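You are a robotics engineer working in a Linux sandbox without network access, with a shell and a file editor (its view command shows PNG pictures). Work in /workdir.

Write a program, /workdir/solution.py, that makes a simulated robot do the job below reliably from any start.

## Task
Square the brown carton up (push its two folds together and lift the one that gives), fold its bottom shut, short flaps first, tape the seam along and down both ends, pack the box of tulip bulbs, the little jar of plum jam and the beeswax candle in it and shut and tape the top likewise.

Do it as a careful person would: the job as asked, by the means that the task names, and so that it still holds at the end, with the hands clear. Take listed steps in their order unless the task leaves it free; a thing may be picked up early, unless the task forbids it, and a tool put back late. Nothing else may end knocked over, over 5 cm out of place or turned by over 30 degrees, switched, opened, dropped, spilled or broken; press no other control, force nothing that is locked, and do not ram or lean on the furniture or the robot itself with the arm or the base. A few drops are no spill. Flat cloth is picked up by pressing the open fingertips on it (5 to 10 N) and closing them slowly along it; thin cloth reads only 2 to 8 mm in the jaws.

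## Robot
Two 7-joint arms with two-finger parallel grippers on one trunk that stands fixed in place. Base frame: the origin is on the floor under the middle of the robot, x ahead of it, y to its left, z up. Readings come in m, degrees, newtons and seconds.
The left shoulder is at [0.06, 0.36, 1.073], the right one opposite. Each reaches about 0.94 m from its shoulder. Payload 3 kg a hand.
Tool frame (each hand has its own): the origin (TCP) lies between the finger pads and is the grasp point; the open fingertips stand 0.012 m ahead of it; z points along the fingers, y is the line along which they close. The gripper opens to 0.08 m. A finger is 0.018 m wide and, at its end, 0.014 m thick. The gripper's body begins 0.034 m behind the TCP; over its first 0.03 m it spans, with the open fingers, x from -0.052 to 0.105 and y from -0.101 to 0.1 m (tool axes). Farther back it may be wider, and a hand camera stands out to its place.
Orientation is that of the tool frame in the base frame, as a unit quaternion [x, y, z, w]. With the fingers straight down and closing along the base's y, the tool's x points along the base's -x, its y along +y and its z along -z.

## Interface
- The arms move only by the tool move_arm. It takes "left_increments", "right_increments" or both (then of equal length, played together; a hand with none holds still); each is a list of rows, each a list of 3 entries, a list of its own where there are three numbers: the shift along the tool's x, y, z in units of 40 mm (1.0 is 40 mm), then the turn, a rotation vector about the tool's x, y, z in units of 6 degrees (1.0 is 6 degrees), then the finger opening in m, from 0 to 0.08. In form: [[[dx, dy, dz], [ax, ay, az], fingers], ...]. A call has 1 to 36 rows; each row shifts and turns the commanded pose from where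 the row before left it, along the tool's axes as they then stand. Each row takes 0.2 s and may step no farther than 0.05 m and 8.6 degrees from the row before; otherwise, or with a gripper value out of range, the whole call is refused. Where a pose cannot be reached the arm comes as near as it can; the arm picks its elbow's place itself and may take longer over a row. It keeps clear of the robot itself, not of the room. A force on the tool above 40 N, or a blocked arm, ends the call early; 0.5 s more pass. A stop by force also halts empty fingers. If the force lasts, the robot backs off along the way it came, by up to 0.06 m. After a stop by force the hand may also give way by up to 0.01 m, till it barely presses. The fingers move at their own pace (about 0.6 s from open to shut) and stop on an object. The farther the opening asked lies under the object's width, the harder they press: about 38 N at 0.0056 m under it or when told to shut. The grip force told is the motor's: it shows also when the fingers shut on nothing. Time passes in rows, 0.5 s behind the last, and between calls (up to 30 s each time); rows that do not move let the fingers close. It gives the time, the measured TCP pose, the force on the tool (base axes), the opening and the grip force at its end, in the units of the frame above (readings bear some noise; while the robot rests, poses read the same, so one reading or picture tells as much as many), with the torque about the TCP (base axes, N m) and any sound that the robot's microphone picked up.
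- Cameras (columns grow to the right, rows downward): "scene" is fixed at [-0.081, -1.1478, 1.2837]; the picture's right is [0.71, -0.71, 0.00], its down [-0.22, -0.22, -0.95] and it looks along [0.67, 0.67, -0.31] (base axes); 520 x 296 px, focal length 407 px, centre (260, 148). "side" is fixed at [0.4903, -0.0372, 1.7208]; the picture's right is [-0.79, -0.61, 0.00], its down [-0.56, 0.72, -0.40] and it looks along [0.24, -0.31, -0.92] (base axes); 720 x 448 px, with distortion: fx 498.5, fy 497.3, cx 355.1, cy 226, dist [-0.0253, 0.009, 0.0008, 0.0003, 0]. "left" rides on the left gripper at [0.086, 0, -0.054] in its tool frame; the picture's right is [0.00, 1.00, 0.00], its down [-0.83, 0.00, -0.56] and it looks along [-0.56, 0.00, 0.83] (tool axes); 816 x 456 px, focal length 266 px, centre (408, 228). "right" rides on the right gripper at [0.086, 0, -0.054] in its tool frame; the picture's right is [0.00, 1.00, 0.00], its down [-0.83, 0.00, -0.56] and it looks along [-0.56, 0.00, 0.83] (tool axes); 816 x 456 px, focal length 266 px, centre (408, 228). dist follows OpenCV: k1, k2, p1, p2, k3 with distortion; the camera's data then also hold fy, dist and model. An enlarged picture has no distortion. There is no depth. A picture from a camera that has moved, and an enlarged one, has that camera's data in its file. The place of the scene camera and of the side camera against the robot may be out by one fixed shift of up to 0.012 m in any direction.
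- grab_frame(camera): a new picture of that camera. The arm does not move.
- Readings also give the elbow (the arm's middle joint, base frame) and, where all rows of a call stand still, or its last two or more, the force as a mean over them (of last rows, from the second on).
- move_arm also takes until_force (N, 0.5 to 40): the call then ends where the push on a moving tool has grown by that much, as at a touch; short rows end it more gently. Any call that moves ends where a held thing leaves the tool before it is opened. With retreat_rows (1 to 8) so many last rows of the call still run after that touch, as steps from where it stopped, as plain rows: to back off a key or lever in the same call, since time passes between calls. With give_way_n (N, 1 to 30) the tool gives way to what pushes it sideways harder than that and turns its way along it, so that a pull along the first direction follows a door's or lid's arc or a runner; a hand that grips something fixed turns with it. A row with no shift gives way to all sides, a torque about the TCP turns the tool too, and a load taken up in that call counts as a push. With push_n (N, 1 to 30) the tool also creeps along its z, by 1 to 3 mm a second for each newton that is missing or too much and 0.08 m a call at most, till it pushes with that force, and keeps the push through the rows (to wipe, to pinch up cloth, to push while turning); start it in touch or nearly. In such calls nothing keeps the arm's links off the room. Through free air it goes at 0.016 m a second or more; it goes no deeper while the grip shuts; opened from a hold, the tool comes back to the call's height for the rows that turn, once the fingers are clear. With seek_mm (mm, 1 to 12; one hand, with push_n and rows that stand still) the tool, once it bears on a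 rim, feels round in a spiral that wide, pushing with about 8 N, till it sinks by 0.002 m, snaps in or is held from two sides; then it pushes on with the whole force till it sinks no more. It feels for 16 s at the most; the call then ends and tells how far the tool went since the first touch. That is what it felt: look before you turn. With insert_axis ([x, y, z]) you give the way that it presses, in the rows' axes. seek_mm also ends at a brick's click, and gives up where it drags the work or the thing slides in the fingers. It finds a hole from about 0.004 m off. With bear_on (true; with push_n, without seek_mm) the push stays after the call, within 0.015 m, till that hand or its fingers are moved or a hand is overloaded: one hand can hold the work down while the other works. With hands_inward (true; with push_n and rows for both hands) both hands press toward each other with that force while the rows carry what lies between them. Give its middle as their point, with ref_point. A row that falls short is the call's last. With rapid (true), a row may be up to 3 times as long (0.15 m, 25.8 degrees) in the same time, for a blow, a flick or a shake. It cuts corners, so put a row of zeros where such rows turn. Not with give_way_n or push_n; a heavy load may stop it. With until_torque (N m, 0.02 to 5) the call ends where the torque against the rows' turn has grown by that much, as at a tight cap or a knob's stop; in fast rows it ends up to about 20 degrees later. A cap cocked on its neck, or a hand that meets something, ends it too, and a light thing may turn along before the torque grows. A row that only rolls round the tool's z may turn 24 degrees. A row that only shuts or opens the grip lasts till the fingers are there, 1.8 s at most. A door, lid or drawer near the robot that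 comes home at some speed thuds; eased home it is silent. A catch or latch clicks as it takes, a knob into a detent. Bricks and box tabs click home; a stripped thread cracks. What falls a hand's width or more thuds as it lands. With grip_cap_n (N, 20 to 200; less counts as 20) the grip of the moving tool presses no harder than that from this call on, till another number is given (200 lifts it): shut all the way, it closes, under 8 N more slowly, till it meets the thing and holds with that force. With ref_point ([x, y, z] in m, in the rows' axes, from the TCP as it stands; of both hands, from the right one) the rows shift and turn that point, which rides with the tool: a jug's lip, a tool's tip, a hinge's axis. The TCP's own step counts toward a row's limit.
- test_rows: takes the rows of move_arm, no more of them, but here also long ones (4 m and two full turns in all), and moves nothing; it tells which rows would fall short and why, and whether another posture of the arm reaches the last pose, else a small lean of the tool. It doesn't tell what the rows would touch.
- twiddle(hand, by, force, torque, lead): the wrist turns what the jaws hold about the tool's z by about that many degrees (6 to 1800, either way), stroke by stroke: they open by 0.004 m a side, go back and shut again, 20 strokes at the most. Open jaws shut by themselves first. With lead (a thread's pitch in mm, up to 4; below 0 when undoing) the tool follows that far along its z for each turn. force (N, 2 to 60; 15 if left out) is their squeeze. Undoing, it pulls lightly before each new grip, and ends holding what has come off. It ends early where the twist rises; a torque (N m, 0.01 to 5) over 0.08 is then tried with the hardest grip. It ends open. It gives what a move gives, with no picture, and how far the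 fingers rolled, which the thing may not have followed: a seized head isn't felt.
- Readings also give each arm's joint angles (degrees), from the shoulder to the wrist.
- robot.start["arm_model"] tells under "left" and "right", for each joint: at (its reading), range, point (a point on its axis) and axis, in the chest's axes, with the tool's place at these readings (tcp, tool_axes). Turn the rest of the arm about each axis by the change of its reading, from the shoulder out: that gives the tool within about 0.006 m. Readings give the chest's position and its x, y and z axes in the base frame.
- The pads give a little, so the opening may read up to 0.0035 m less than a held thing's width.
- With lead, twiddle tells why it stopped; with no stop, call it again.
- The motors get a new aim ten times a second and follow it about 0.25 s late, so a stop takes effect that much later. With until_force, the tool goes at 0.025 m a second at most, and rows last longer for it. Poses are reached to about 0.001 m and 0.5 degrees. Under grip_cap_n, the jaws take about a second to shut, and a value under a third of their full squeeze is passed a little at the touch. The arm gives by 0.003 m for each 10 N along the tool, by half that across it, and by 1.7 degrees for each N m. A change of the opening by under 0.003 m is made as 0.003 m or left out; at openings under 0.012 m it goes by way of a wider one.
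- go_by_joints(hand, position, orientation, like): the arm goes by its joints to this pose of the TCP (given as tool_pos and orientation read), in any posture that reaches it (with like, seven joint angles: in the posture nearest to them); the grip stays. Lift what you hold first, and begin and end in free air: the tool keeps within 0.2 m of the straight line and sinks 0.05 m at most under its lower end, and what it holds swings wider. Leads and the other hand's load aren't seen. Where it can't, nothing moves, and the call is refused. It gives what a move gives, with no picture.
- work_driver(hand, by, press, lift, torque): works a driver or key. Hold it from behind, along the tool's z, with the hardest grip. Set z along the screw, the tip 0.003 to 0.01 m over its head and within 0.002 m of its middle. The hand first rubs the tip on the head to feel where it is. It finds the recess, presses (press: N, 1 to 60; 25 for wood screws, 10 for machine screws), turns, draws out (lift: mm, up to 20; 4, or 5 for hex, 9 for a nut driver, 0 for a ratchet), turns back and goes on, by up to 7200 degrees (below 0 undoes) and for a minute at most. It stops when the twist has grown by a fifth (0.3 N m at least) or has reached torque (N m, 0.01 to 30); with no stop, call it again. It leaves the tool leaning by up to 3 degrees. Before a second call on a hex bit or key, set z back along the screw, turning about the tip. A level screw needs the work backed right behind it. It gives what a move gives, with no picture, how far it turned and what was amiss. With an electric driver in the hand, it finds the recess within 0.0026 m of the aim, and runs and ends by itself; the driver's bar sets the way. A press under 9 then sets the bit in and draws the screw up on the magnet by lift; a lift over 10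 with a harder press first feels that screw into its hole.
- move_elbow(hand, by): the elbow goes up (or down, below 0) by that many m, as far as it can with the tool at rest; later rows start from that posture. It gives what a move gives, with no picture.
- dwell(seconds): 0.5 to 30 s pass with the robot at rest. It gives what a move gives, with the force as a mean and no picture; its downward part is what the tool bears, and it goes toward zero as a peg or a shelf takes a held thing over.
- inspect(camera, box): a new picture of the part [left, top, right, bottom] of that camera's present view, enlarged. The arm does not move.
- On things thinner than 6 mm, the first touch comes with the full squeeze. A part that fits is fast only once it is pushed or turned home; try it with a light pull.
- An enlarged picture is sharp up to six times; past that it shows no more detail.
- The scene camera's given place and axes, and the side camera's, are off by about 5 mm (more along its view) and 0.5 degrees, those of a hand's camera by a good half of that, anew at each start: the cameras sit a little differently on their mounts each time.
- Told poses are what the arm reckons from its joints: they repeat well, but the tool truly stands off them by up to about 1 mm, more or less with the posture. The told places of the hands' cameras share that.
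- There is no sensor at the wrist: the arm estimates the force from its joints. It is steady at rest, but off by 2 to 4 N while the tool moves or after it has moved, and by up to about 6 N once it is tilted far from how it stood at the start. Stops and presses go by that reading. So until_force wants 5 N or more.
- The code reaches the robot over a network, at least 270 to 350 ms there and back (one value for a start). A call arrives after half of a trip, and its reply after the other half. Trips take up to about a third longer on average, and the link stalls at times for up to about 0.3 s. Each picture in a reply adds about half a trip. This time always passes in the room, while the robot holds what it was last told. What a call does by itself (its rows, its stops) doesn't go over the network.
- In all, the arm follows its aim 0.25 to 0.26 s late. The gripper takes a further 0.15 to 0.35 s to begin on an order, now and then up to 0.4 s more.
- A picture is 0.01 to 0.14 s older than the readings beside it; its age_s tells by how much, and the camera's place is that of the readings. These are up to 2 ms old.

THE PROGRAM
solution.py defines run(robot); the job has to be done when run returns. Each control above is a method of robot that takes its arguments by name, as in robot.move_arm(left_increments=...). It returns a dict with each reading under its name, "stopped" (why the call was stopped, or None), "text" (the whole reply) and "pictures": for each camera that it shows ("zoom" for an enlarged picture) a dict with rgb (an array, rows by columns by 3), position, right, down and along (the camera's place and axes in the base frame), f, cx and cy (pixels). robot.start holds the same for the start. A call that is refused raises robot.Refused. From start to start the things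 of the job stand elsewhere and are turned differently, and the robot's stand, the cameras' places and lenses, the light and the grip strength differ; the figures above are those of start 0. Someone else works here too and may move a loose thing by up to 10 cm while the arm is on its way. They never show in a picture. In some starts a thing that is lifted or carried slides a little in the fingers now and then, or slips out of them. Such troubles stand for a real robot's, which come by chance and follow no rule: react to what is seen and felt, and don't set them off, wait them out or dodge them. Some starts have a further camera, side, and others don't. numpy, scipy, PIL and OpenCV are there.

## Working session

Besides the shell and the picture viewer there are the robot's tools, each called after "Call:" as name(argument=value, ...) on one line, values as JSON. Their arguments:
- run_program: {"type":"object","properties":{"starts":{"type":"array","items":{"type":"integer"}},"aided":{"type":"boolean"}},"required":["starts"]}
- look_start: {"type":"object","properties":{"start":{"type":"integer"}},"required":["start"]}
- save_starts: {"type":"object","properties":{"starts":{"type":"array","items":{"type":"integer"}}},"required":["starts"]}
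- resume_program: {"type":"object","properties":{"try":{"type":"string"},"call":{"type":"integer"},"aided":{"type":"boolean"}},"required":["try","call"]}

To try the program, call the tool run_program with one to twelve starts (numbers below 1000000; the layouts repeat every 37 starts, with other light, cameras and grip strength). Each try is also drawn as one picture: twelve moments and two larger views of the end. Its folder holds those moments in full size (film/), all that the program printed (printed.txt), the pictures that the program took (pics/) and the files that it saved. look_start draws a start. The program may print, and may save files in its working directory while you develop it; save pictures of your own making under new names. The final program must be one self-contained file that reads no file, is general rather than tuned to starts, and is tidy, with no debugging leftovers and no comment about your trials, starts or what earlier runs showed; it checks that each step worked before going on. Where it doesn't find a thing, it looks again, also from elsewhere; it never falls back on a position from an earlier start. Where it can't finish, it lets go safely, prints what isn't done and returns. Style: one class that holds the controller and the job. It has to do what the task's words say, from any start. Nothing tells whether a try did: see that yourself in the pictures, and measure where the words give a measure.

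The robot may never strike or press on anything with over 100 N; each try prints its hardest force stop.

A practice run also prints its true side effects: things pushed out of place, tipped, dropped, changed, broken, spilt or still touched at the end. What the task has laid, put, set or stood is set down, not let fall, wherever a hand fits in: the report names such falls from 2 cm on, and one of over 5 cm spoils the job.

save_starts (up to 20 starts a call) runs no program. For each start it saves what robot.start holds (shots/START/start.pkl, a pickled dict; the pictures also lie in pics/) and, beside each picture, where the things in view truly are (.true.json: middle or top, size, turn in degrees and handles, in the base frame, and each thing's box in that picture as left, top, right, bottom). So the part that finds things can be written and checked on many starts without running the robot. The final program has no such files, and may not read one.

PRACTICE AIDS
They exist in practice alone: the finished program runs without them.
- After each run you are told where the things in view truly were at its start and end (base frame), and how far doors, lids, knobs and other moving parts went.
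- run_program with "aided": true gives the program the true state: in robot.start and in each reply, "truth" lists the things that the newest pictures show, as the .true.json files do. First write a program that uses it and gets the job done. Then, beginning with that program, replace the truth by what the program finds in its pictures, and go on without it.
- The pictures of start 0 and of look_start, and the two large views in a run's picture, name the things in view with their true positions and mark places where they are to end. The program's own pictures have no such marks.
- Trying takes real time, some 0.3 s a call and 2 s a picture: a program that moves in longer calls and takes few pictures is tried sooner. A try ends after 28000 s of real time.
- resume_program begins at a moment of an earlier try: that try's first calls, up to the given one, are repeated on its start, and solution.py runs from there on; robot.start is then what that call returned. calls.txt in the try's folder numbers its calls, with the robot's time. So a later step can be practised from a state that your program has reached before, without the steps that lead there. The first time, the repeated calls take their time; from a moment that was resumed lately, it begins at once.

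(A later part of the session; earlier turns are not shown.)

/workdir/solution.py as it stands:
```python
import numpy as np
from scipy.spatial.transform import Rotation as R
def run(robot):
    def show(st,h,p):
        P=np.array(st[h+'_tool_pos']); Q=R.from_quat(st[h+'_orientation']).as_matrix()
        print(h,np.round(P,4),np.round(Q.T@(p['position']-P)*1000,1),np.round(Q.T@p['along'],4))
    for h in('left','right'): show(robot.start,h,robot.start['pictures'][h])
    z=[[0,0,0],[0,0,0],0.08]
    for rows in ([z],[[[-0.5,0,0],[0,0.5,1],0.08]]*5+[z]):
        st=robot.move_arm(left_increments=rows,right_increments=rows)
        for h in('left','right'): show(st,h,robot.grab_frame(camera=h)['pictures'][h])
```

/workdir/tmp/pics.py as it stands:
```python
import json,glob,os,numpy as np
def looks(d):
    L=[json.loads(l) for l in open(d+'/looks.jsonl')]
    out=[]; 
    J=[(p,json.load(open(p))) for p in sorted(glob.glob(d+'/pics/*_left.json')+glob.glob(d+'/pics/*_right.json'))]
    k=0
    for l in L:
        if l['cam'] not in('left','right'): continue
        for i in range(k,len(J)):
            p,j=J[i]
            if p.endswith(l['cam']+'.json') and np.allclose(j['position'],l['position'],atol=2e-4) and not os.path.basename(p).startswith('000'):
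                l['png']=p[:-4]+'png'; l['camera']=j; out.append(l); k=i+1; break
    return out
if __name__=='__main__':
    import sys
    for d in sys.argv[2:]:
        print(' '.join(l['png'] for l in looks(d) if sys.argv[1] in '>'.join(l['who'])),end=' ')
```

```bash
cd /workdir && sed -n 331,650p src/d_job.py
```

```text
    def both_fingers(self, flap, angle, side, lean, clear=0.0, radius=0.056, gap=0.04, roll=0):
        """Both fingertips side by side on a flap, the camera outward; `roll` leans the wrist along the hinge."""
        out = heading(self.yaw + flap)
        rotation = turn(out, roll) @ leaning(out, lean, out)
        return by_tip(self.on_flap(flap, angle, side, rotation, radius, clear), rotation, gap)

    def sweep(self, flaps, pose, last):
        """Moves two opposite flaps at once, so that the pushes cancel. pose(flap, angle, clear)."""
        def hands(angle, clear=0.0, height=0.0):
            return [shifted(pose(flap, angle, clear), UP * height) for flap in flaps]

        first = (min if last > 0 else max)(self.flaps[flap] for flap in flaps)
        angles, back = spaced(first, last), spaced(last, 0.45 * last)
        self.rise(self.rim + 0.13)
        self.approach(lambda: together(hands(first, 0.013, 0.09), *[hands(angle) for angle in angles[::3]]))
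        self.move(*together(hands(first, 0.013, 0.05), hands(first, 0.013)), step=0.025)
        self.move(*together(*map(hands, angles)), step=0.012, settle=2)
        self.move(*together(*map(hands, back), hands(back[-1], 0.01, 0.03)), step=0.015)
        self.flaps.update(dict.fromkeys(flaps, 0.5 * last))

    def fold_bottom_shorts(self):
        """Folds the short flaps in deep, the hands passing between the standing long flaps."""
        def pose(flap, angle, clear):
            out = heading(self.yaw + flap)
            rotation = leaning(out, 15, -self.n)
            tip = self.on_flap(flap, angle, 1, rotation, np.interp(angle, [45, 90, 135], [0.05, 0.042, 0.045]), clear)
            return by_tip(tip + rotation[:, 1] * np.sign(rotation[:, 1] @ out) * (OPEN / 2 + 0.007), rotation, OPEN)

        self.sweep((180, 0), pose, 135)
        self.view_carton()

    def spread_top(self):
        """Bends the top flaps outward, so that a hand can reach down into the carton."""
        self.sweep((90, 270), lambda flap, angle, clear: self.both_fingers(flap, angle, -1, 20, clear), -115)
        self.sweep((180, 0), lambda flap, angle, clear: self.both_fingers(
            flap, angle, -1, 12 if flap else 3, clear, gap=0.0, roll=np.interp(angle, [-100, -40], [10, 18])), -110)
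        self.view_carton()

    def fold_top_shorts(self):
        def pose(flap, angle, clear):
            lean = np.interp(angle, [-60, 60], [10, 28] if flap else [-5, 18])
            return self.both_fingers(flap, angle, 1, lean, clear, np.interp(angle, [0, 45, 90], [0.057, 0.055, 0.04]), 0.0, 15)

        self.sweep((180, 0), pose, 106)
        self.view_carton()

    def hold_shorts(self):
        """The left hand catches the near short flap with one finger, follows it in and so gets the other over the far one."""
        def pose(along, height, roll):
            rotation = turn(self.n, -roll) @ leaning(self.n, 5, self.n)
            near_finger = self.middle - self.a * along + self.n * 0.047 + UP * (self.rim - SHORT_DROP + CARD / 2 + height)
            return by_tip(near_finger + rotation[:, 1] * np.sign(rotation[:, 1] @ self.a) * (OPEN / 2 + 0.007), rotation, OPEN)

        def on_edge(angle, height=0.0):
            return pose(HALF_A + 0.002 - FLAP * np.sin(np.radians(angle)), FLAP * np.cos(np.radians(angle)) + height, 15)

        self.approach(lambda: ([on_edge(40, 0.07), pose(0.047, 0, 0)], self.folding(270, min(self.flaps[270], 10), 0.03, 0.06)))
        start = min(self.flaps[180], 60)
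        self.move(left=on_edge(start, 0.012), step=0.02)
        self.move(left=[on_edge(angle) for angle in spaced(start, start + 20, 5)] + [pose(0.047, -0.003, 0)], step=0.006, spin=3, settle=2)

    def folding(self, flap, angle, clear=0.0, height=0.0):
        """Both fingertips on a long flap that is being folded in."""
        out = heading(self.yaw + flap)
        if self.flaps[flap] < -15:
            pose = self.both_fingers(flap, angle, 1, np.interp(angle, [-50, 30], [10, 28]), clear,
                                     np.interp(angle, [0, 45, 90], [0.057, 0.055, 0.037]), 0.02)
        else:                           # pressed on its edge, a standing flap folds without tipping the carton
            hinge, along, face = self.flap_frame(flap, angle)
            rotation = leaning(out, 28, out)
            tip = hinge + along * np.interp(angle, [0, 45, 60, 90], [0.069, 0.067, 0.06, 0.037])
            pose = by_tip(tip + face * np.interp(angle, [45, 90], [0.0015, 0.004]) - rotation[:, 2] * clear, rotation, 0.02)
        return shifted(pose, -self.a * 0.025 * (out @ self.n) + UP * (height - np.interp(angle, [80, 90], [0, 0.005])))

    def fold_longs(self):
        """Creases the long flaps down; the left hand holds the short flaps till the first long one lies on them."""
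        def fold(hand, flap):
            start = min(self.flaps[flap], 10)
            self.travel(**{hand: [self.folding(flap, start, 0.03, 0.06), self.folding(flap, 90)]})
            self.move(**{hand: self.folding(flap, start, 0.016)}, step=0.02)
            self.move(**{hand: [self.folding(flap, angle) for angle in spaced(start, 90)]}, step=0.007, settle=2)
            self.check_shut(hand)

        self.hold_shorts()
        fold("right", 270)
        self.move(left=[shifted(self.aim["left"], UP * up + self.n * out) for up, out in ((0.11, 0), (0.13, 0.06))], step=0.025)
        fold("left", 90)
        self.move(*[[shifted(self.aim[hand], UP * up + self.n * out * side) for up, out in ((0.03, 0.005), (0.06, 0.02), (0.11, 0.05))]
                    for hand, side in zip(HANDS, (1, -1))], step=0.015)
        self.flaps = {0: 88.0, 180: 88.0, 90: 40.0, 270: 40.0}
        self.view_carton()

    def hold_longs(self):
        """The left hand presses both long flaps shut at their near end, a finger on each."""
        def across(angle, height=0.0):
            hinge, along, face = self.flap_frame(90, angle)
            touch = hinge + along * 0.052 + face * CARD / 2 - self.middle
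            tip = self.middle - self.a * 0.065 + UP * (touch[2] + 0.002 + height)
            return by_tip(tip, leaning(-self.a, 12, -self.a), min(OPEN, 2 * np.linalg.norm(touch[:2])))

        self.approach(lambda: ([across(30, 0.09), across(90)], None))
        self.hover(left=across(30, 0.025))
        self.move(left=[across(angle) for angle in spaced(30, 90)] + [across(90, -0.006)], step=0.005, settle=2)
        self.check_shut("left")

    def check_shut(self, hand):
        """The hand must bear on a flap that lies level."""
        position, rotation = self.pose(hand)
        height = (position + rotation[:, 2] * TIP)[2] - 0.009 * abs(rotation[2, 0]) - TABLE - self.rim
        if self.force(hand)[2] < 4 or not -0.003 < height < 0.008:
            raise RuntimeError("a long flap did not fold flat")

    # ---------------------------------------------------------------- tape

    def gun_pose(self, along, height, lean):
        """The roller's axle at `along` on the seam and `height` over the top; the handle leans on by `lean`."""
        rotation = frame(self.n, UP * np.cos(np.radians(lean)) - self.a * np.sin(np.radians(lean)))
        return self.middle - self.a * along + UP * (self.rim + CARD + height) - rotation @ ROLLER, turn(rotation[:, 1], -GUN_PITCH) @ rotation, 0.0

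    def roll(self, *points, **options):
        self.move(right=[self.gun_pose(*point) for point in points], **options)
        if abs(self.gap("right") - HANDLE) > 0.004:
            raise RuntimeError("the tape gun is not fast in the fingers")

    def press_roller(self, start, way, lean, force):
        """Feels from `start` (along, height) in the direction `way` till the roller presses with that force."""
        def load():
            return np.r_[self.force("right"), np.divide(self.state["right_torque"], 0.13)]

        point, push = np.array(start), UP * way[1] - self.a * way[0]
        self.hover(right=self.gun_pose(*point, lean), step=0.01, spin=5)
        self.roll((*point, lean), settle=6)
        lever = self.middle - self.a * point[0] + UP * (self.rim + point[1]) - self.aim["right"][0]
        per_newton = np.r_[push, np.cross(lever, push) / 0.13]
        free, gap, felt = load(), self.gap("right"), -3.0
        for _ in range(10):
            point += np.multiply(way, 0.0005 * (force + 1.5 - felt))
            self.roll((*point, lean), step=0.003, settle=5)
            felt = max(0.0, (free - load()) @ per_newton / (per_newton @ per_newton))
            if felt > force or (felt > 4 and self.gap("right") > gap + 0.0005):
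                return point
        raise RuntimeError("the roller did not meet the carton")

    def steepest(self, side, leans):
        """The first of these leans at which the arm reaches along that end. Steep, the grip bears the most."""
        for lean in leans:
            way = [(0.1, 0.02), (0.128, 0.02), (0.128, -TAIL), (0.11, -TAIL), (0.11, 0.01)]
            if self.in_reach("right", [self.gun_pose(side * along, height, lean + side * 2) for along, height in way]):
                return lean
        raise RuntimeError("the carton's ends are out of the tape gun's reach")

    def start_tape(self, clear):
        """Lays the tape up the far end and on to the flaps. Returns the height at which the roller presses on them."""
        lean = self.steepest(-1, range(-42, -20, 2))
        self.roll((-clear, 0.03, lean), step=0.02, spin=5)
        along = self.press_roller((-clear, -TAIL), (1, 0), lean, 5.5)[0]
        self.roll((along, -0.008, lean), (along - 0.002, 0.006, lean), (along + 0.004, 0.017, lean), step=0.004)
        height = self.press_roller((-0.096, 0.018), (0, -1), 5, 5.5)[1]
        self.roll((-0.05, height, 0), step=0.005, settle=1)
        return height

    def end_tape(self, clear, height):
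        """Lays the tape to the end of the seam and down the near end, and cuts it there."""
        self.roll((0.0, height, 10), (0.05, height, 20), (0.095, height, 30), step=0.008, settle=1)
        lean = self.steepest(1, range(76, 55, -3))
        self.roll((0.102, height, 35), (0.112, height - 0.001, 45), (clear - 0.002, 0.002, lean - 10), (clear, -0.008, lean), step=0.003, spin=5)
        along = self.press_roller((clear, -0.018), (-1, 0), lean, 5.5)[0]
        self.roll((along, -TAIL, lean), step=0.004, settle=2)
        self.roll((along + 0.001, -TAIL, 55), (along + 0.002, -TAIL, CUTTING_LEAN), step=0.015, spin=4, settle=2)
        self.roll((0.16, -TAIL, CUTTING_LEAN), step=0.008)
        self.roll((0.17, 0.08, CUTTING_LEAN), step=0.02)

    def lay_tape(self):
        """One strip over the seam and both ends, while the left hand holds the flaps and so the carton."""
        def beside_seam(height):
            return by_tip(self.middle + self.n * 0.058 + UP * (self.rim + CARD + 0.005 + height), leaning(self.n, 32, self.n), OPEN)

        clear = HALF_A + CARD / 2 + ROLLER_RADIUS + 0.008
        self.pick(GUN)
        self.rise(0.3, ["right"])
        self.hold_longs()
        self.travel(right=[self.gun_pose(-0.14, 0.05, -25), self.gun_pose(0, 0, 10), self.gun_pose(0.11, -TAIL, 60)], pace=0.75)
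        height = self.start_tape(clear)
        lifted = shifted(self.aim["left"], UP * 0.07 - self.a * 0.02)
        self.move(left=lifted, step=0.015)
        self.move(left=shifted(lifted, self.n * 0.15))
        self.travel(left=[shifted(beside_seam(0.06), self.n * 0.07), beside_seam(0)])
        self.move(left=beside_seam(0.01), step=0.02)
        self.move(left=beside_seam(-0.007), step=0.004, settle=1)
        self.end_tape(clear, height)
        self.flaps = dict.fromkeys(self.flaps, 90.0)
        self.leave_carton()
        self.stand_down(GUN, *self.homes[GUN])

    def leave_carton(self):
        """Takes the left hand off the carton, then the gun, and eases the right arm."""
        self.move(left=[shifted(self.aim["left"], UP * up + self.n * out) for up, out in ((0.05, 0.02), (0.12, 0.2))], slack=0.05)
        self.hover(right=self.gun_pose(0.0, 0.13, 5), slack=0.05)
        self.state = self.robot.move_elbow(hand="right", by=0.3)
        joints = self.posture("right", self.aim["right"])[1]
        if np.abs(joints - self.joints("right")).max() > np.radians(30):
            self.by_joints("right", self.aim["right"], joints)

    def taped(self):
        """Looks whether the flaps are shut, with tape along the seam and down both ends."""
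        self.view_carton()
        if min(self.flaps[90], self.flaps[270]) < 80:
            return False
        self.travel(left=self.rest_pose("left"))
        for side in (1, -1):
            self.travel(right=(self.middle + self.a * 0.14 * side + UP * (self.rim + 0.1), frame(-UP, self.a * side), OPEN))
            if not self.tape_in_view(side):
                return False
        return True

    def tape(self):
        if min(self.flaps.values()) < 80 or not self.taped():
            self.put_straight()
            self.lay_tape()
            if not self.taped():
                raise RuntimeError("the tape does not cover the seam and both ends")
        self.return_gun()

    def return_gun(self):
        """Sees to it that the gun lies where it was first taken from."""
        (foot, yaw), (home, home_yaw) = self.things[GUN], self.homes[GUN]
        if np.linalg.norm(foot - home) > 0.025 or abs(wrap(yaw - home_yaw)) > 15:
            self.pick(GUN)
            self.rise(0.25, ["right"])
            self.stand_down(GUN, home, home_yaw)

    # ---------------------------------------------------------------- packing

    def pack(self, name):
        along, across, bearing, roll, pitch, depth = PACKING[name]

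        def inside(height):
            foot = self.middle + self.a * along + self.n * across + UP * (FLOOR + SHAPES[name][1] * abs(np.sin(np.radians(roll))))
            position, rotation, _ = self.grasp_pose(name, np.zeros(3), self.yaw + bearing, pitch, depth)
            tilt = turn(heading(self.yaw + bearing), roll)
            return foot + tilt @ position + UP * height, tilt @ rotation, 0.0

        self.travel(left=(self.middle + self.n * 0.26 + UP * 0.24, leaning(self.n, 10, self.n), OPEN))
        self.pick(name, pitch, depth)
        self.rise(0.21, ["right"])
        self.travel(right=[inside(0.16), inside(0)], pace=0.6)
        self.find_carton(HANDS)
        self.hover(right=inside(0.15))
        self.set_down(inside(0))
        self.move(right=shifted(self.aim["right"], UP * 0.05), step=0.01)
        del self.things[name]
        self.view_carton()

    # ---------------------------------------------------------------- the job

    def steps(self):
        """The job in its order, each step with what it is called."""
        return [("find the things", self.survey),
                ("clear the work area", self.make_room),
                ("square the carton up", self.square_up),
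                ("stand it bottom up", self.stand_bottom_up),
                ("fold the short bottom flaps", self.fold_bottom_shorts),
                ("slide it to the taping place", self.swing_round),
                ("fold the long bottom flaps", self.fold_longs),
                ("tape the bottom", self.tape),
                ("turn the carton over", self.turn_over),
                ("spread the top flaps", self.spread_top),
                *[("pack the " + name, lambda name=name: self.pack(name)) for name in PACKING],
                ("fold the short top flaps", self.fold_top_shorts),
                ("fold the long top flaps", self.fold_longs),
                ("tape the top", self.tape)]

    def let_go(self):
        """Sets down whatever is held and takes the hands away; the left one holds the carton till last."""
        self.take_stock(HANDS)
        if self.gap("right") < 0.01:
            self.held = None
        if self.held is None:
            if self.clamping() and abs(self.aim["right"][1][2, 2]) < 0.5:
                self.move(*[shifted(self.aim[hand], -UP * 0.1) for hand in HANDS], step=0.005, slack=0.1, until_force=5)
            self.move(*[(position - rotation[:, 2] * 0.025, rotation, max(gap, 0.04))
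                        for position, rotation, gap in map(self.aim.get, HANDS)], step=0.01, slack=0.1)
        if self.held == GUN and self.aim["right"][1][2, 2] > -0.5:
            self.move(right=shifted(self.aim["right"], UP * 0.12), step=0.015, slack=0.1)
            self.leave_carton()
        self.rise(0.3)
        if self.held:
            self.travel(left=self.rest_pose("left"))
            self.stand_down(self.held, *self.things[self.held], *self.hold)

    def attempt(self, name, step):
        """Does a step. After trouble it lets go, looks at everything anew and tries again."""
        for again in range(4):
            try:
                if again:
                    self.let_go()
                    self.look_round()
                step()
                return True
            except (RuntimeError, self.robot.Refused) as trouble:
                print(f"Trying to {name}: {trouble}")
        return False

    def work(self):
        steps = self.steps()
        while steps and self.attempt(*steps[0]):
            steps.pop(0)
        try:
            if steps:
                print("Not done: " + ", ".join(name for name, _ in steps))
                self.let_go()
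            self.travel(*map(self.rest_pose, HANDS))
        except (RuntimeError, self.robot.Refused) as trouble:
            print(f"Taking the hands away: {trouble}")
```

```bash
cd /workdir && cat src/a_sight.py; cat src/z_dev.py build.py; cat fl lg tmp/tails.py
```

```text
# A box is its middle and three half axes. A figure is a function of some values, the first three of
# them x, y and yaw, and of the eye's place; it gives a thing's edges as lines, and the boxes that hide them.
BOX_EDGES = np.array([[np.roll([end, u, v], axis) for end in (-1, 1)] for axis in range(3) for u in (-1, 1) for v in (-1, 1)])
OPPONENTS = np.array([[1, -1, 0], [0, 1, -1], [1 / 3, 1 / 3, 1 / 3]], np.float32).T
FAINT = 0.02                        # the slope of an edge that just counts
CHANCE = 0.15                       # this share of a figure lies on some edge anyway


def box_lines(boxes):
    return (boxes[:, None, None, 0] + np.einsum("eci,bij->becj", BOX_EDGES, boxes[:, 1:])).reshape(-1, 2, 3)


def drum_lines(middle, half_axis, radius, eye):
    """The outline of a cylinder: its nearer end, and its flanks with the arc between them."""
    half_axis = half_axis * np.sign(half_axis @ (eye - middle))
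    side = unit(np.cross(half_axis, eye - middle))
    front = unit(np.cross(side, half_axis))
    flank = np.arccos(min(1.0, radius / (front @ (eye - middle))))
    near, far = [middle + half_axis * end + radius * (np.outer(np.cos(angles), front) + np.outer(np.sin(angles), side))
                 for end, angles in ((1, np.linspace(-np.pi, np.pi, 29)), (-1, np.linspace(-flank, flank, 13)))]
    rest = np.vstack([far[0] + 2 * half_axis, far, far[-1] + 2 * half_axis])
    return np.vstack([np.stack([way[:-1], way[1:]], axis=1) for way in (near, rest)])


def make_view(picture, eye, hidden):
    """A picture made ready for fitting. `hidden` lists point sets whose hulls block the sight."""
    view = SimpleNamespace(eye=eye, axes=np.column_stack([picture[key] for key in ("right", "down", "along")]),
                           f=picture["f"], centre=np.array([picture["cx"], picture["cy"]]) - 0.5)
    free = np.pad(np.ones(np.subtract(picture["rgb"].shape[:2], (32, 4)), np.float32), ((2, 30), (2, 2)))
    for points in hidden:
        cv2.fillConvexPoly(free, cv2.convexHull(project(view, points).astype(np.int32)), 0.0)
    view.free = free
    view.tints = np.log(cv2.GaussianBlur(picture["rgb"].astype(np.float32), (0, 0), 0.8) + 15) @ OPPONENTS
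    pixels = project(view, TABLE_TOP[::7])
    wood = sample(view.tints, pixels[sample(free, pixels) > 0])
    if len(wood):
        view.tints -= np.median(wood[wood[:, 2] >= np.percentile(wood[:, 2], 65)], axis=0)
    view.slopes = dx, dy = [cv2.Sobel(view.tints, -1, x, 1 - x, scale=1 / 8) * free[..., None] for x in (1, 0)]
    # Edges by their doubled direction: so clutter cancels out, and they can be blurred.
    edges = np.dstack([(dy * dy - dx * dx).sum(2), -2 * (dx * dy).sum(2)]) / ((dx * dx + dy * dy).sum(2, keepdims=True) + FAINT ** 2)
    blurred = [cv2.GaussianBlur(edges, (0, 0), sigma) for sigma in (0.5, 3, 10)]
    view.fine, view.coarse = blurred[0] - blurred[2], 1.6 * (blurred[1] - blurred[2])
    return view


def project(view, points):
    local = (points - view.eye) @ view.axes
    return np.clip(local[..., :2] / np.maximum(local[..., 2:], 1e-4) * view.f + view.centre, -5000, 5000)


def sample(image, pixels):
    column, row = np.moveaxis((pixels + 0.5).astype(int), -1, 0)
    return image[np.clip(row, 0, image.shape[0] - 1), np.clip(column, 0, image.shape[1] - 1)]


def in_sight(eye, points, boxes):
    inverse, size = np.linalg.inv(boxes[:, 1:]), 1 - 0.0002 / np.linalg.norm(boxes[:, None, 1:], axis=3)
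    start, ray = (points - boxes[:, None, 0]) @ inverse, (eye - points) @ inverse + 1e-12
    first, second = (-size - start) / ray, (size - start) / ray
    return ~(np.maximum(np.minimum(first, second).max(2), 0) < np.maximum(first, second).min(2)).any(0)


def cut(lines, pieces):
    """The ends of the pieces (line numbers, where along them) of these lines."""
    index, parts = pieces
    return lines[index, :1] + parts[..., None] * (lines[index, 1:] - lines[index, :1])


def seen_pieces(eye, lines, boxes, spacing=0.02):
    """Divides the lines into pieces that span `spacing` radians, and keeps those that no box hides."""
    counts = np.ceil(np.linalg.norm(lines[:, 1] - lines[:, 0], axis=1) / np.linalg.norm(lines.mean(1) - eye, axis=1) / spacing).astype(int)
    index = np.repeat(np.arange(len(lines)), counts)
    parts = ((np.arange(len(index)) - np.repeat(np.cumsum(counts) - counts, counts))[:, None] + [0, 1]) / counts[index, None]
    keep = in_sight(eye, cut(lines, (index, parts)).mean(1), boxes)
    return index[keep], parts[keep]


def support(view, edges, ends):
    """How many pixels of the pieces lie on like edges, and how many are in view."""
    pixels = project(view, ends)
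    middle, (dx, dy) = pixels.mean(-2), np.moveaxis(pixels[..., 1, :] - pixels[..., 0, :], -1, 0)
    found, length = sample(edges, middle), np.hypot(dx, dy) + 1e-6
    along = (found[..., 0] * (dx * dx - dy * dy) + found[..., 1] * 2 * dx * dy) / length
    return (np.array([along, length]) * sample(view.free, middle)).sum(-1)


def outline(view, figure, values, spacing=0.02):
    lines, boxes = figure(values, view.eye)
    return cut(lines, seen_pieces(view.eye, lines, boxes, spacing))


def rating(views, figure, values):
    return sum(support(view, view.fine, outline(view, figure, values)) for view in views)


def scan(views, figure, values, index, options, part=slice(None)):
    """The values with the best of the options at this index, judged by the part of the figure's lines that moves."""
    lines, boxes = figure(values, None)
    others, judges = np.delete(lines, part, axis=0), [copy.copy(view) for view in views]
    for view in judges:                 # edges that the rest of the figure explains are left out
        taken = project(view, cut(others, seen_pieces(view.eye, others, boxes))).astype(np.int32)
        view.free = cv2.polylines(view.free.copy(), taken, False, 0.0, 5)

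    def score(trial):
        lines, boxes = figure(trial, None)
        found, length = sum(support(view, view.coarse, cut(lines[part], seen_pieces(view.eye, lines[part], boxes, 0.04))) for view in judges)
        return found - CHANCE * length - min(30, abs(trial[index] - values[index]))

    trials = np.tile(values, (len(options), 1))
    trials[:, index] = options
    return max([values, *trials], key=score)


def peaks(places, scores, count, distance):
    """The best few of the places (x, y, yaw) that lie apart."""
    found = []
    for _ in range(count):
        found.append(places[scores.argmax()])
        scores = np.where(np.linalg.norm((places - found[-1]) * [1, 1, 0.002], axis=1) < distance, -np.inf, scores)
    return found


def slide(views, figure, values, reach, twists, count, step):
    """The few places round that of `values` where the figure fits best."""
    offsets = np.arange(-(reach // step), reach // step + 1) * step
    shifts = np.array([(x, y, 0) for x in offsets for y in offsets if np.hypot(x, y) <= reach])
    turned = [np.r_[values[:2], values[2] + twist, values[3:]] for twist in twists]
    scores = [sum(support(view, view.coarse, outline(view, figure, trial, 6 * step) + shifts[:, None, None])[0] for view in views) for trial in turned]
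    places = np.vstack([trial[:3] + shifts for trial in turned])
    return [np.r_[place, values[3:]] for place in peaks(places, np.ravel(scores), count, 2.5 * step)]


def nearest_edges(view, pixels, reach):
    """For pieces given by their ends' pixels: their normals, and the place and weight of the edges beside them."""
    run = pixels[:, 1] - pixels[:, 0]
    normals = run[:, ::-1] * [1, -1] / (np.linalg.norm(run, axis=1, keepdims=True) + 1e-6)
    offsets = np.arange(-reach, reach + 0.1, 0.25)
    probes = (pixels.mean(1)[:, None] + offsets[:, None] * normals[:, None]).astype(np.float32)
    dx, dy = [cv2.remap(slope, probes, None, cv2.INTER_LINEAR) for slope in view.slopes]
    power = ((dx * normals[:, None, :1] + dy * normals[:, None, 1:]) ** 2).sum(2)
    crest = (power >= np.roll(power, 1, 1)) & (power > np.roll(power, -1, 1)) & (np.abs(offsets) < reach)
    weights = crest * power / (power + 2 * FAINT ** 2) * np.exp(-(offsets / reach) ** 2)
    return normals, probes[np.arange(len(probes)), weights.argmax(1)], weights.max(1)


def snap(views, figure, values, leeway, reaches=(7, 4, 2.5, 2)):
    """Draws the figure onto the edges next to it; each value may stray by about its leeway."""
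    start = values
    for reach in reaches:
        marks = []
        for view in views:
            lines, boxes = figure(values, view.eye)
            pieces = seen_pieces(view.eye, lines, boxes)
            if len(pieces[0]):
                marks.append((view, pieces, *nearest_edges(view, project(view, cut(lines, pieces)), reach)))

        def misfit(trial):
            return np.concatenate([(trial - start) / leeway] + [
                weights * ((project(view, cut(figure(trial, view.eye)[0], pieces).mean(1)) - targets) * normals).sum(1)
                for view, pieces, normals, targets, weights in marks])

        values = least_squares(misfit, values, loss="cauchy", f_scale=reach / 3, x_scale=leeway, max_nfev=3).x
    return values


def carton_boxes(values, rim):
    """The upper flaps, the walls and the lower flaps. Values: x, y, yaw, wall angle and, standing, flap angles."""
    (a, n), swing, centre = axes(values[2]), np.radians(values[3]), np.r_[values[:2], TABLE]
    if rim is None:
        across, axis, folds = a * np.cos(swing) + UP * np.sin(swing), n, np.zeros((4, 1))
        centre += UP * CARD + (across - a) * SHORT_WALL / 2
    else:
        across, axis, folds = heading(values[2] + values[3]), UP, np.radians(values[4:])[:, None]
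        centre += UP * (rim - WALL_HEIGHT / 2)
    spans = np.array([a * (HALF_A - CARD / 2), across * (HALF_N - CARD / 2)])
    offsets, widths = np.vstack([spans, -spans]), spans[[1, 0, 1, 0]]
    along = widths / np.linalg.norm(widths, axis=1, keepdims=True)
    out = offsets - along * (offsets * along).sum(1, keepdims=True)
    out /= np.linalg.norm(out, axis=1, keepdims=True)
    middles, heights = centre + offsets + out * CARD / 2, np.outer(WALL_HEIGHT / 2 - np.tile([SHORT_DROP, 0], 2), axis)
    upper, lower = [[middles + heights * end + way * FLAP / 2, widths - along * SLOT, way * FLAP / 2, face * CARD / 2] for end, way, face in (
        (1, axis * np.cos(folds) - out * np.sin(folds), out * np.cos(folds) + axis * np.sin(folds)), (-1, np.tile(-axis, (4, 1)), out))]
    boxes = np.hstack([upper, [middles, widths, heights, out * CARD / 2], lower]).swapaxes(0, 1)
    return boxes[:8] if rim == RIM_UPRIGHT else boxes


def thing_parts(name, tipped, values, floor):
    """Each part of a loose thing as a box, with whether it is round."""
    rotation = turn(UP, values[2]) @ turn(heading(0), 90 * tipped)
    middle = np.r_[values[:2], TABLE + floor + shape_of(name, tipped)[3] / 2]
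    return [(np.vstack([middle + rotation @ (x, y, (low + high - SHAPES[name][3]) / 2), (rotation * (size[0], size[-1], (high - low) / 2)).T]),
             len(size) == 1) for x, y, low, high, *size in PARTS[name]]


def thing_figure(name, tipped, floor, hiding):
    def figure(values, eye):
        parts = thing_parts(name, tipped, values, floor)
        lines = [drum_lines(box[0], box[3], np.linalg.norm(box[1]), eye) if is_round else box_lines(box[None]) for box, is_round in parts]
        return np.vstack(lines), np.array([box for box, is_round in parts if not is_round] + list(hiding)).reshape(-1, 4, 3)

    return figure


def filling(boxes):
    cube = np.array(list(itertools.product((-0.65, 0, 0.65), (-0.65, 0, 0.65), (-0.5, 0.5))))
    return np.vstack([box[0] + cube @ box[1:] for box in boxes])


def tint_share(views, tints, points):
    """For each set of points, the share of them that has one of these tints."""
    found = seen = 0
    for view in views:
        pixels = project(view, points)
        colours, free = sample(view.tints, pixels), sample(view.free, pixels)
        likeness = np.max([np.exp(-(((colours - np.float32(mean)) / np.float32(spread)) ** 2).sum(-1) / 2) for mean, spread in tints], axis=0)
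        found, seen = found + (likeness * free).sum(-1), seen + free.sum(-1)
    return found / (seen + 0.1 * points.shape[-2])


def patches(views, tints, boxes, feet, yaws, count):
    """The few places where boxes, given at the origin, show these tints and their surroundings do not."""
    ring = np.array([boxes[0][0] + unit(way) * (np.abs(boxes[0][1:] @ unit(way)).sum() + 0.012) for way in map(heading, range(0, 360, 45))])
    ring[:, 2] = TABLE
    places = np.array([np.c_[feet[:, :2], np.full(len(feet), yaw)] for yaw in yaws]).reshape(-1, 3)
    inner, outer = [np.concatenate([tint_share(views, tints, points @ turn(UP, yaw).T + feet[:, None] * (1, 1, 0)) for yaw in yaws])
                    for points in (filling(boxes), ring)]
    return peaks(places, inner - 0.7 * outer, count, 0.04)


def finger_hull(side, gap):
    """Points round one finger, in the tool frame."""
    return np.array([(x, side * (gap / 2 + y), z) for x in (-0.012, 0.012)
                     for y, z in ((-0.003, 0.014), (0.017, 0.014), (-0.003, -0.01), (0.034, -0.025), (0.003, -0.036), (0.034, -0.036))])


# ======================= development harness =======================
import json, pickle, base64, traceback, time
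class Proxy:
    def __init__(s, robot, dev): s.r = robot; s.d = dev; s.start = robot.start; s.Refused = robot.Refused
    def __getattr__(s, name):
        def call(**kw):
            r = getattr(s.r, name)(**kw); s.d.note(name, kw, r); return r
        return call
TN = {TULIPS: "box of tulip bulbs", JAR: "little jar of plum jam", CANDLE: "beeswax candle", GUN: "teal tape gun"}
class Dev(CartonPacker):
    def __init__(s, robot):
        s.f = open("log.txt", "w"); s.pf = open("looks.jsonl", "w"); s.calls = 0; s.T = {}; s.tag = ""; s.first = 0; s.t0 = time.time()
        s.seen(robot.start)
        if SAVED:
            s.__dict__.update(pickle.loads(base64.b64decode(SAVED))); s.robot = Proxy(robot, s)
            if "left_tool_pos" in robot.start: s.state = robot.start
        else: CartonPacker.__init__(s, Proxy(robot, s))
    def out(s, *a): print(*a, file=s.f, flush=True)
    def seen(s, r):
        tr = r.get("truth") or []
        s.now = {t["name"]: t for t in (tr["things"] if isinstance(tr, dict) else tr)}; s.T.update(s.now)
    def summary(s):
        T = s.now; o = ""
        if "brown carton" in T: t = T["brown carton"]; o += "(%s) y%s t%s " % (" ".join("%.0f" % (1000 * x) for x in t["centre"]), t["yaw"], t["tilt"])
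        g = lambda n: "%.0f" % T["brown carton " + n]["now"] if "brown carton " + n in T else "?"
        o += "w" + (g("left wall") if g("left wall") != "?" else g("right wall"))
        e = "top" if s.rim == RIM_UPRIGHT else "bottom"
        return o + " " + e[0] + "[" + " ".join(g("%s %s flap" % (k, e)) for k in ("left", "right", "front", "back")) + "]"
    def note(s, name, kw, r):
        s.calls += 1; before = dict(s.T); s.seen(r)
        for k, t in s.now.items():
            if k in before and "centre" in t and k != TN.get(s.held) and "carton " not in k and (k != "brown carton" or name != "move_arm" or "swing" in [f.name for f in traceback.extract_stack()]):
                d = np.linalg.norm(np.array(t["centre"]) - before[k]["centre"])
                if d > 0.012: s.out("JUMP", k, before[k]["centre"], before[k].get("yaw"), t["centre"], t.get("yaw"), t.get("tilt"))
        who = [f.name for f in traceback.extract_stack()[:-2] if f.name not in ("call", "play", "move", "run", "work", "<lambda>", "<module>", "go", "_run_code", "_run_module_as_main", "hover")][-2:]
        f = lambda v, k, n: " ".join(("%." + str(n) + "f") % (x * k) for x in v)
        o = "#%d t%.0f %s" % (s.calls, r.get("t", -1), ">".join(who))
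        if name == "move_arm":
            for h in HANDS:
                if h + "_increments" in kw: o += " |%s p(%s) F(%s) g%.1f" % (h[0].upper(), f(r[h + "_tool_pos"], 1000, 0), f(r[h + "_wrist_force"], 1, 0), 1000 * r[h + "_finger_gap"])
            if r["stopped"]: o += " STOP " + str(r["stopped"])[11:90]
            ex = [l for l in r["text"].split("\n") if l and not l.startswith(("left_", "right_", "t:", "chest", "stopped in", "stops so far")) and "joints allow" not in l and "mean" not in l]
            if ex: o += " TXT " + " / ".join(ex)[:200]
            if s.held and TN[s.held] in s.now:
                t = s.now[TN[s.held]]; Rm = Rotation.from_quat(r["right_orientation"]).as_matrix(); P = np.array(r["right_tool_pos"])
                o += " HELD(%s)" % f(Rm.T @ (np.array(t["centre"]) - P), 1000, 0) + ("h(%s)" % f(Rm.T @ (np.array(t["handles"][0]) - P), 1000, 0) if "handles" in t else "") + "t%s G%.0f T(%s)" % (t["tilt"], r["right_gripper_force"], f(Rm.T @ r["right_torque"], 1, 2))
            if s.now: o += " >> " + s.summary()
        elif kw.get("camera"):
            h = kw.get("camera")
            print(json.dumps(dict(n=s.calls, who=who, cam=h, truth=s.now, rim=s.rim, held=s.held, flaps=s.flaps, middle=None if s.middle is None else s.middle.tolist(), yaw=s.yaw, wall=getattr(s, "wall", None),
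                  things={k: [v[0].tolist(), float(v[1])] for k, v in s.things.items()}, tool=[r.get(h + "_tool_pos"), r.get(h + "_orientation"), r.get(h + "_finger_gap")],
                  position=np.array(next(iter(r["pictures"].values()))["position"]).tolist())), file=s.pf, flush=True)
        elif name == "go_by_joints": o += " GOBY %s %s" % (np.round(kw["like"]), r[kw["hand"] + "_joint angles"])
        s.out(o)
    def play(s, path, slack, options):
        try: return CartonPacker.play(s, path, slack, options)
        finally:
            for h, poses in path.items():
                p, R = s.pose(h); e = p - poses[-1][0]; t = angle_between(R, poses[-1][1])
                if len(poses) > 1 and poses[-1] is poses[-2]: s.out("   err", h, np.round(e * 1000, 1), "%.2f deg" % t, s.state[h + "_joint angles"])
    def let_go(s):
        s.out("FAILED (see printed)", s.state["left_joint angles"], s.state["right_joint angles"]); s.robot.grab_frame(camera="scene"); CartonPacker.let_go(s)
    def go(s):
        steps = s.steps()
        for i in range(s.first, min(len(steps), LAST)):
            s.first = i
            keep = {k: v for k, v in s.__dict__.items() if k not in ("f", "pf", "robot", "t0", "now") and k not in SKIP}
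            keep["state"] = {k: v for k, v in s.state.items() if k not in ("pictures", "truth", "arm_model")}
            open("stage%d.txt" % i, "w").write("%d %s" % (s.calls, base64.b64encode(pickle.dumps(keep)).decode()))
            s.out("=== stage", i, steps[i][0], "call", s.calls, "real %.0f" % (time.time() - s.t0))
            if not s.attempt(*steps[i]): s.out("GAVE UP"); s.let_go(); return
        s.out("=== end", s.calls)
        s.travel(right=s.rest_pose("right"))
SKIP = ()
class Aided(Dev):
    def true_thing(s, name):
        t = s.T[TN[name]]; return np.array([*t["centre"][:2], TABLE]), t["yaw"]
    def true_flat(s):
        c = s.T["brown carton inside"]; s.yaw = c["yaw"]; s.middle = np.array([*c["top"][:2], TABLE]) + 0.07 * heading(s.yaw) + 0.042 * heading(s.yaw + 90)
    def find_all(s):
        for h in HANDS: s.look(h)
        s.things = {k: s.true_thing(k) for k in s.things or TN}
        if s.rim is None: s.true_flat()
    def find_thing(s, name):
        s.look("right"); old = s.things[name]; s.things[name] = s.true_thing(name); d = np.linalg.norm(old[0] - s.things[name][0])
        if name in (JAR, CANDLE): s.things[name] = (s.things[name][0], old[1])
        if name == TULIPS: s.things[name] = (s.things[name][0], old[1] + wrap(s.things[name][1] - old[1], 180))
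        if d > 0.01: s.out("MOVED", name, d)
        return d
    def tape_in_view(s, side): s.look("right"); return True
    def find_carton(s, hands):
        old = s.middle; s.true_carton(hands); d = np.linalg.norm(old - s.middle)
        if d > 0.015: s.out("MOVED carton", d)
        return d
    def true_carton(s, hands):
        for h in hands: s.look(h)
        if s.rim is None:
            s.true_flat(); s.wall = (s.now.get("brown carton left wall") or s.now["brown carton right wall"])["now"]; return
        e = "top" if s.rim == RIM_UPRIGHT else "bottom"
        F = [s.T["brown carton %s %s flap" % (k, e)] for k in ("left", "right", "front", "back")]
        P = np.array([t["pivot"] for t in F]); s.middle = np.array([*P[:, :2].mean(0), TABLE]); d = P[3] - P[2]
        ax = np.array(F[2]["axis"]); s.yaw = s.yaw + wrap(np.degrees(np.arctan2(ax[1], ax[0])) - s.yaw, 180)
        for t, p in zip(F, P):
            d = p - s.middle; s.flaps[int(round((np.degrees(np.arctan2(d[1], d[0])) - s.yaw) / 90) % 4) * 90] = t["now"]
        
def run(robot):
    (Aided if AIDED else Dev)(robot).go()
import sys,glob,argparse
p=argparse.ArgumentParser(); p.add_argument('--resume'); p.add_argument('--stage',type=int); p.add_argument('--last',type=int,default=99); p.add_argument('--see',action='store_true'); p.add_argument('--final',action='store_true')
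a=p.parse_args()
src=''.join(open(f).read() for f in sorted(glob.glob('src/[a-y]_*.py')) if not (a.final and 'y_' in f))
if not a.final:
    saved=''
    if a.resume:
        d=glob.glob('runs/%s*'%a.resume)[0]; n,saved=open('%s/stage%d.txt'%(d,a.stage)).read().split(); print('resume',d.split('/')[1],'call',n)
    src+='\nSAVED=%r\nLAST=%d\nAIDED=%r\n'%(saved,a.last,not a.see)+open('src/z_dev.py').read()
open('solution.py','w').write(src); compile(src,'solution.py','exec')
#!/bin/bash
# fl rundir-prefix [B] [max]: context of first failures
cd /workdir; for d in $(ls -d runs/$1*); do echo "== $d $(grep '^===' $d/log.txt | tail -1) G:$(grep -o ' G[0-9]* ' $d/log.txt | sort | uniq -c | sort -rn | head -1 | awk '{print $2}')"; grep -v '   err' $d/log.txt | sed 's/ >> .*//;s/approached as far as the arm can: //;s/ (1 is at the shoulder)//;s/h([-0-9 ]*)//;s/; the commanded pose is now th//' | grep -E -m${3:-3} -B${2:-1} 'FAILED|JUMP|MOVED|GOBY' | cut -c1-${4:-220}; done
#!/bin/bash
# lg [run-glob|-] [sed] [width]
cd /workdir; if [ -z "$1" ] || [ "$1" = "-" ]; then ds=$(ls -d runs/* | tail -1); else ds=$(ls -d runs/$1); fi; date +%H:%M
for d in $ds; do echo $d; sed -e "${2:-s/a/a/}" $d/log.txt | cut -c1-${3:-200}; done
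import sys; sys.path.insert(0,'/workdir/tmp')
from pics import *; import cv2
T=[]
for d in sorted(glob.glob('/workdir/runs/%s*'%sys.argv[1])):
    for l in looks(d):
        if 'tape_in_view' in l['who']:
            im=cv2.resize(cv2.imread(l['png'])[140:400,280:540],(160,160),interpolation=cv2.INTER_AREA); cv2.putText(im,'%s %d'%(d.split('start')[1],l['n']),(2,12),0,0.45,(0,255,255),1); T.append(im)
while len(T)%8: T.append(T[0]*0)
cv2.imwrite('/workdir/tmp/m.png',np.vstack([np.hstack(T[i:i+8]) for i in range(0,len(T),8)]))
```

```bash
cd /workdir && cat vis/data.py vis/off.py tmp/pics.py; ls runs | tail -8; ls runs/078_start8* | head -30
```

```text
import sys,os,glob,pickle,json,numpy as np,cv2
sys.path.insert(0,'/workdir/tmp'); sys.path.insert(0,'/workdir')
from pics import looks
def wrap(d,p=360): return (d+p/2)%p-p/2
def hd(y): return np.array([np.cos(np.radians(y)),np.sin(np.radians(y)),0])
TN={"box of tulip bulbs":"box of tulip bulbs","jar of plum jam":"little jar of plum jam","beeswax candle":"beeswax candle","tape gun":"teal tape gun"}
def picture(e):
    c=e['camera']; p={k:np.array(c[k]) if isinstance(c[k],list) else c[k] for k in('position','right','down','along','f','cx','cy')}
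    p['rgb']=cv2.imread(e['png'])[...,::-1].copy(); return p
def true_carton(T,rim,yaw0):
    """x,y,yaw,wall,flaps"""
    try:
        if rim is None:
            c=T["brown carton inside"]; y=c["yaw"]
            F=T["brown carton front bottom flap"]; ax=F["axis"]; y2=y+wrap(np.degrees(np.arctan2(ax[1],ax[0]))-y,180); y=(y+y2)/2
            m=np.array([*T["brown carton"]["centre"][:2],0.77])+0.07*hd(y)
            w=(T.get("brown carton left wall") or T["brown carton right wall"])["now"]
            return np.array([m[0],m[1],y,w])
        e="top" if rim<0.12 else "bottom"
        F=[T["brown carton %s %s flap"%(k,e)] for k in("left","right","front","back")]
        P=np.array([t["pivot"] for t in F]); m=P.mean(0); d=P[1]-P[0]
        y=yaw0+wrap(np.degrees(np.arctan2(d[1],d[0]))-yaw0,180); d=P[3]-P[2]; w=(np.degrees(np.arctan2(d[1],d[0]))-y)%180
        fl={}
        for t,p in zip(F,P):
            d=p-m; fl[int(round((np.degrees(np.arctan2(d[1],d[0]))-y)/90)%4)*90]=t["now"]
        return np.array([m[0],m[1],y,w]+[fl[k] for k in(0,90,180,270)])
    except KeyError: return None
def groups(run):
    """looks taken together"""
    L=looks(run); G=[]; T={}
    for e in L:
        if G and G[-1][-1]['n']==e['n']-1 and G[-1][-1]['who']==e['who']: G[-1].append(e)
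        else: G.append([e])
    for g in G:
        t={}
        for e in g: t.update(e['truth'])
        T=dict(T); T.update(t)
        for e in g: e['T']=T; e['Tnow']=t; e['run']=run
    return G
def runs(pat='07[3-8]*'): return sorted(d for d in glob.glob('/workdir/runs/'+pat) if os.path.exists(d+'/looks.jsonl'))
def load(pat='07[3-8]*'):
    out={}
    for r in runs(pat):
        f=r+'/groups.pkl'
        if not os.path.exists(f): pickle.dump(groups(r),open(f,'wb'))
        out[os.path.basename(r)]=pickle.load(open(f,'rb'))
    return out
if __name__=='__main__':
    for k,G in load().items(): print(k,len(G),G[0][0]['n'] if G else None, G[0][0]['who'] if G else '')
"""offline harness: the solution's own vision on recorded looks"""
from data import *
import re,time,types
from scipy.spatial.transform import Rotation
src=''.join(open(f).read() for f in sorted(glob.glob('/workdir/src/[a-y]_*.py')))
S=types.ModuleType('S'); exec(compile(src,'src','exec'),S.__dict__)
al=np.array([-0.562,0,0.827]); al/=np.linalg.norm(al); rt=np.array([0,1.,0]); A0=np.column_stack([rt,np.cross(al,rt),al]); CAM=np.array([0.086,0,-0.0543])
np.set_printoptions(suppress=True,precision=1,linewidth=200)
def attach(run,G):
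    """tool pose and gap of each look"""
    last={}; at={}
    for l in open('/workdir/runs/%s/log.txt'%run):
        m=re.match(r'#(\d+)',l)
        if not m: continue
        for h,p,g in re.findall(r'\|([LR]) p\(([^)]*)\) F\([^)]*\) g([-\d.]+)',l): last[h]=(np.array(p.split(),float)/1000,float(g)/1000)
        at[int(m.group(1))]=dict(last)
    for g in G:
        for e in g:
            c=e['camera']; Rt=Rotation.from_matrix(np.column_stack([c[k] for k in('right','down','along')])@A0.T).as_matrix()
            p,gap=at[e['n']].get(e['cam'][0].upper(),(None,0.08)); q=c['position']-Rt@CAM
            if e['tool'][0] is not None: p,gap,Rt=np.array(e['tool'][0]),e['tool'][2],Rotation.from_quat(e['tool'][1]).as_matrix()
            e['lag']=0 if p is None else np.linalg.norm(p-q)
            e['pose']=(q if p is None or e['lag']>0.004 else p,Rt); e['gap']=gap
class Off(S.CartonPacker):
    def __init__(s): s.mount={h:CAM.copy() for h in S.HANDS}; s.held=None; s.things={}; s.tipped=set(); s.packed=set(); s.rim=None; s.robot=s; s.middle=None; s.wall=2.; s.flaps={}
    def use(s,g):
        s.g={e['cam']:e for e in g}; e=g[0]; s.rim=e['rim']; s.held=e['held']; s.flaps={int(k):v for k,v in e['flaps'].items()}
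        s.middle=None if e['middle'] is None else np.array(e['middle']); s.yaw=e['yaw']; s.wall=e['wall'] or 2.; s.things={k:(np.array(v[0]),v[1]) for k,v in e['things'].items()}
    def grab_frame(s,camera): return {'pictures':{camera:picture(s.g[camera])}}
    def pose(s,h): return s.g[h]['pose']
    def gap(s,h): return s.g[h]['gap']
def draw(e,view,ends,z=1,col=(0,255,255),im=None):
    if im is None: im=cv2.resize(picture(e)['rgb'],None,fx=z,fy=z,interpolation=cv2.INTER_CUBIC)
    for u in S.project(view,ends.mean(1)):
        if np.abs(u).max()<2000: cv2.circle(im,tuple(np.round(((u+.5)*z-.5)*16).astype(int)),10,col,-1,cv2.LINE_AA,4)
    return im
def dataset(pat='07[6-8]*'):
    D=load(pat)
    for r,G in D.items(): attach(r,G)
    return D
import json,glob,os,numpy as np
def looks(d):
    L=[json.loads(l) for l in open(d+'/looks.jsonl')]
    out=[]; 
    J=[(p,json.load(open(p))) for p in sorted(glob.glob(d+'/pics/*_left.json')+glob.glob(d+'/pics/*_right.json'))]
    k=0
    for l in L:
        if l['cam'] not in('left','right'): continue
        for i in range(k,len(J)):
            p,j=J[i]
            if p.endswith(l['cam']+'.json') and np.allclose(j['position'],l['position'],atol=2e-4) and not os.path.basename(p).startswith('000'):
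                l['png']=p[:-4]+'png'; l['camera']=j; out.append(l); k=i+1; break
    return out
if __name__=='__main__':
    import sys
    for d in sys.argv[2:]:
        print(' '.join(l['png'] for l in looks(d) if sys.argv[1] in '>'.join(l['who'])),end=' ')
077_start6
077_start8
077_start9
078_start10
078_start11
078_start5
078_start8
079_start21
calls.txt
film
film.png
groups.pkl
log.txt
looks.jsonl
pics
printed.txt
solution.py
stage0.txt
stage1.txt
stage10.txt
stage11.txt
stage12.txt
stage13.txt
stage14.txt
stage15.txt
stage2.txt
stage3.txt
stage4.txt
stage5.txt
stage6.txt
stage7.txt
stage8.txt
stage9.txt
```

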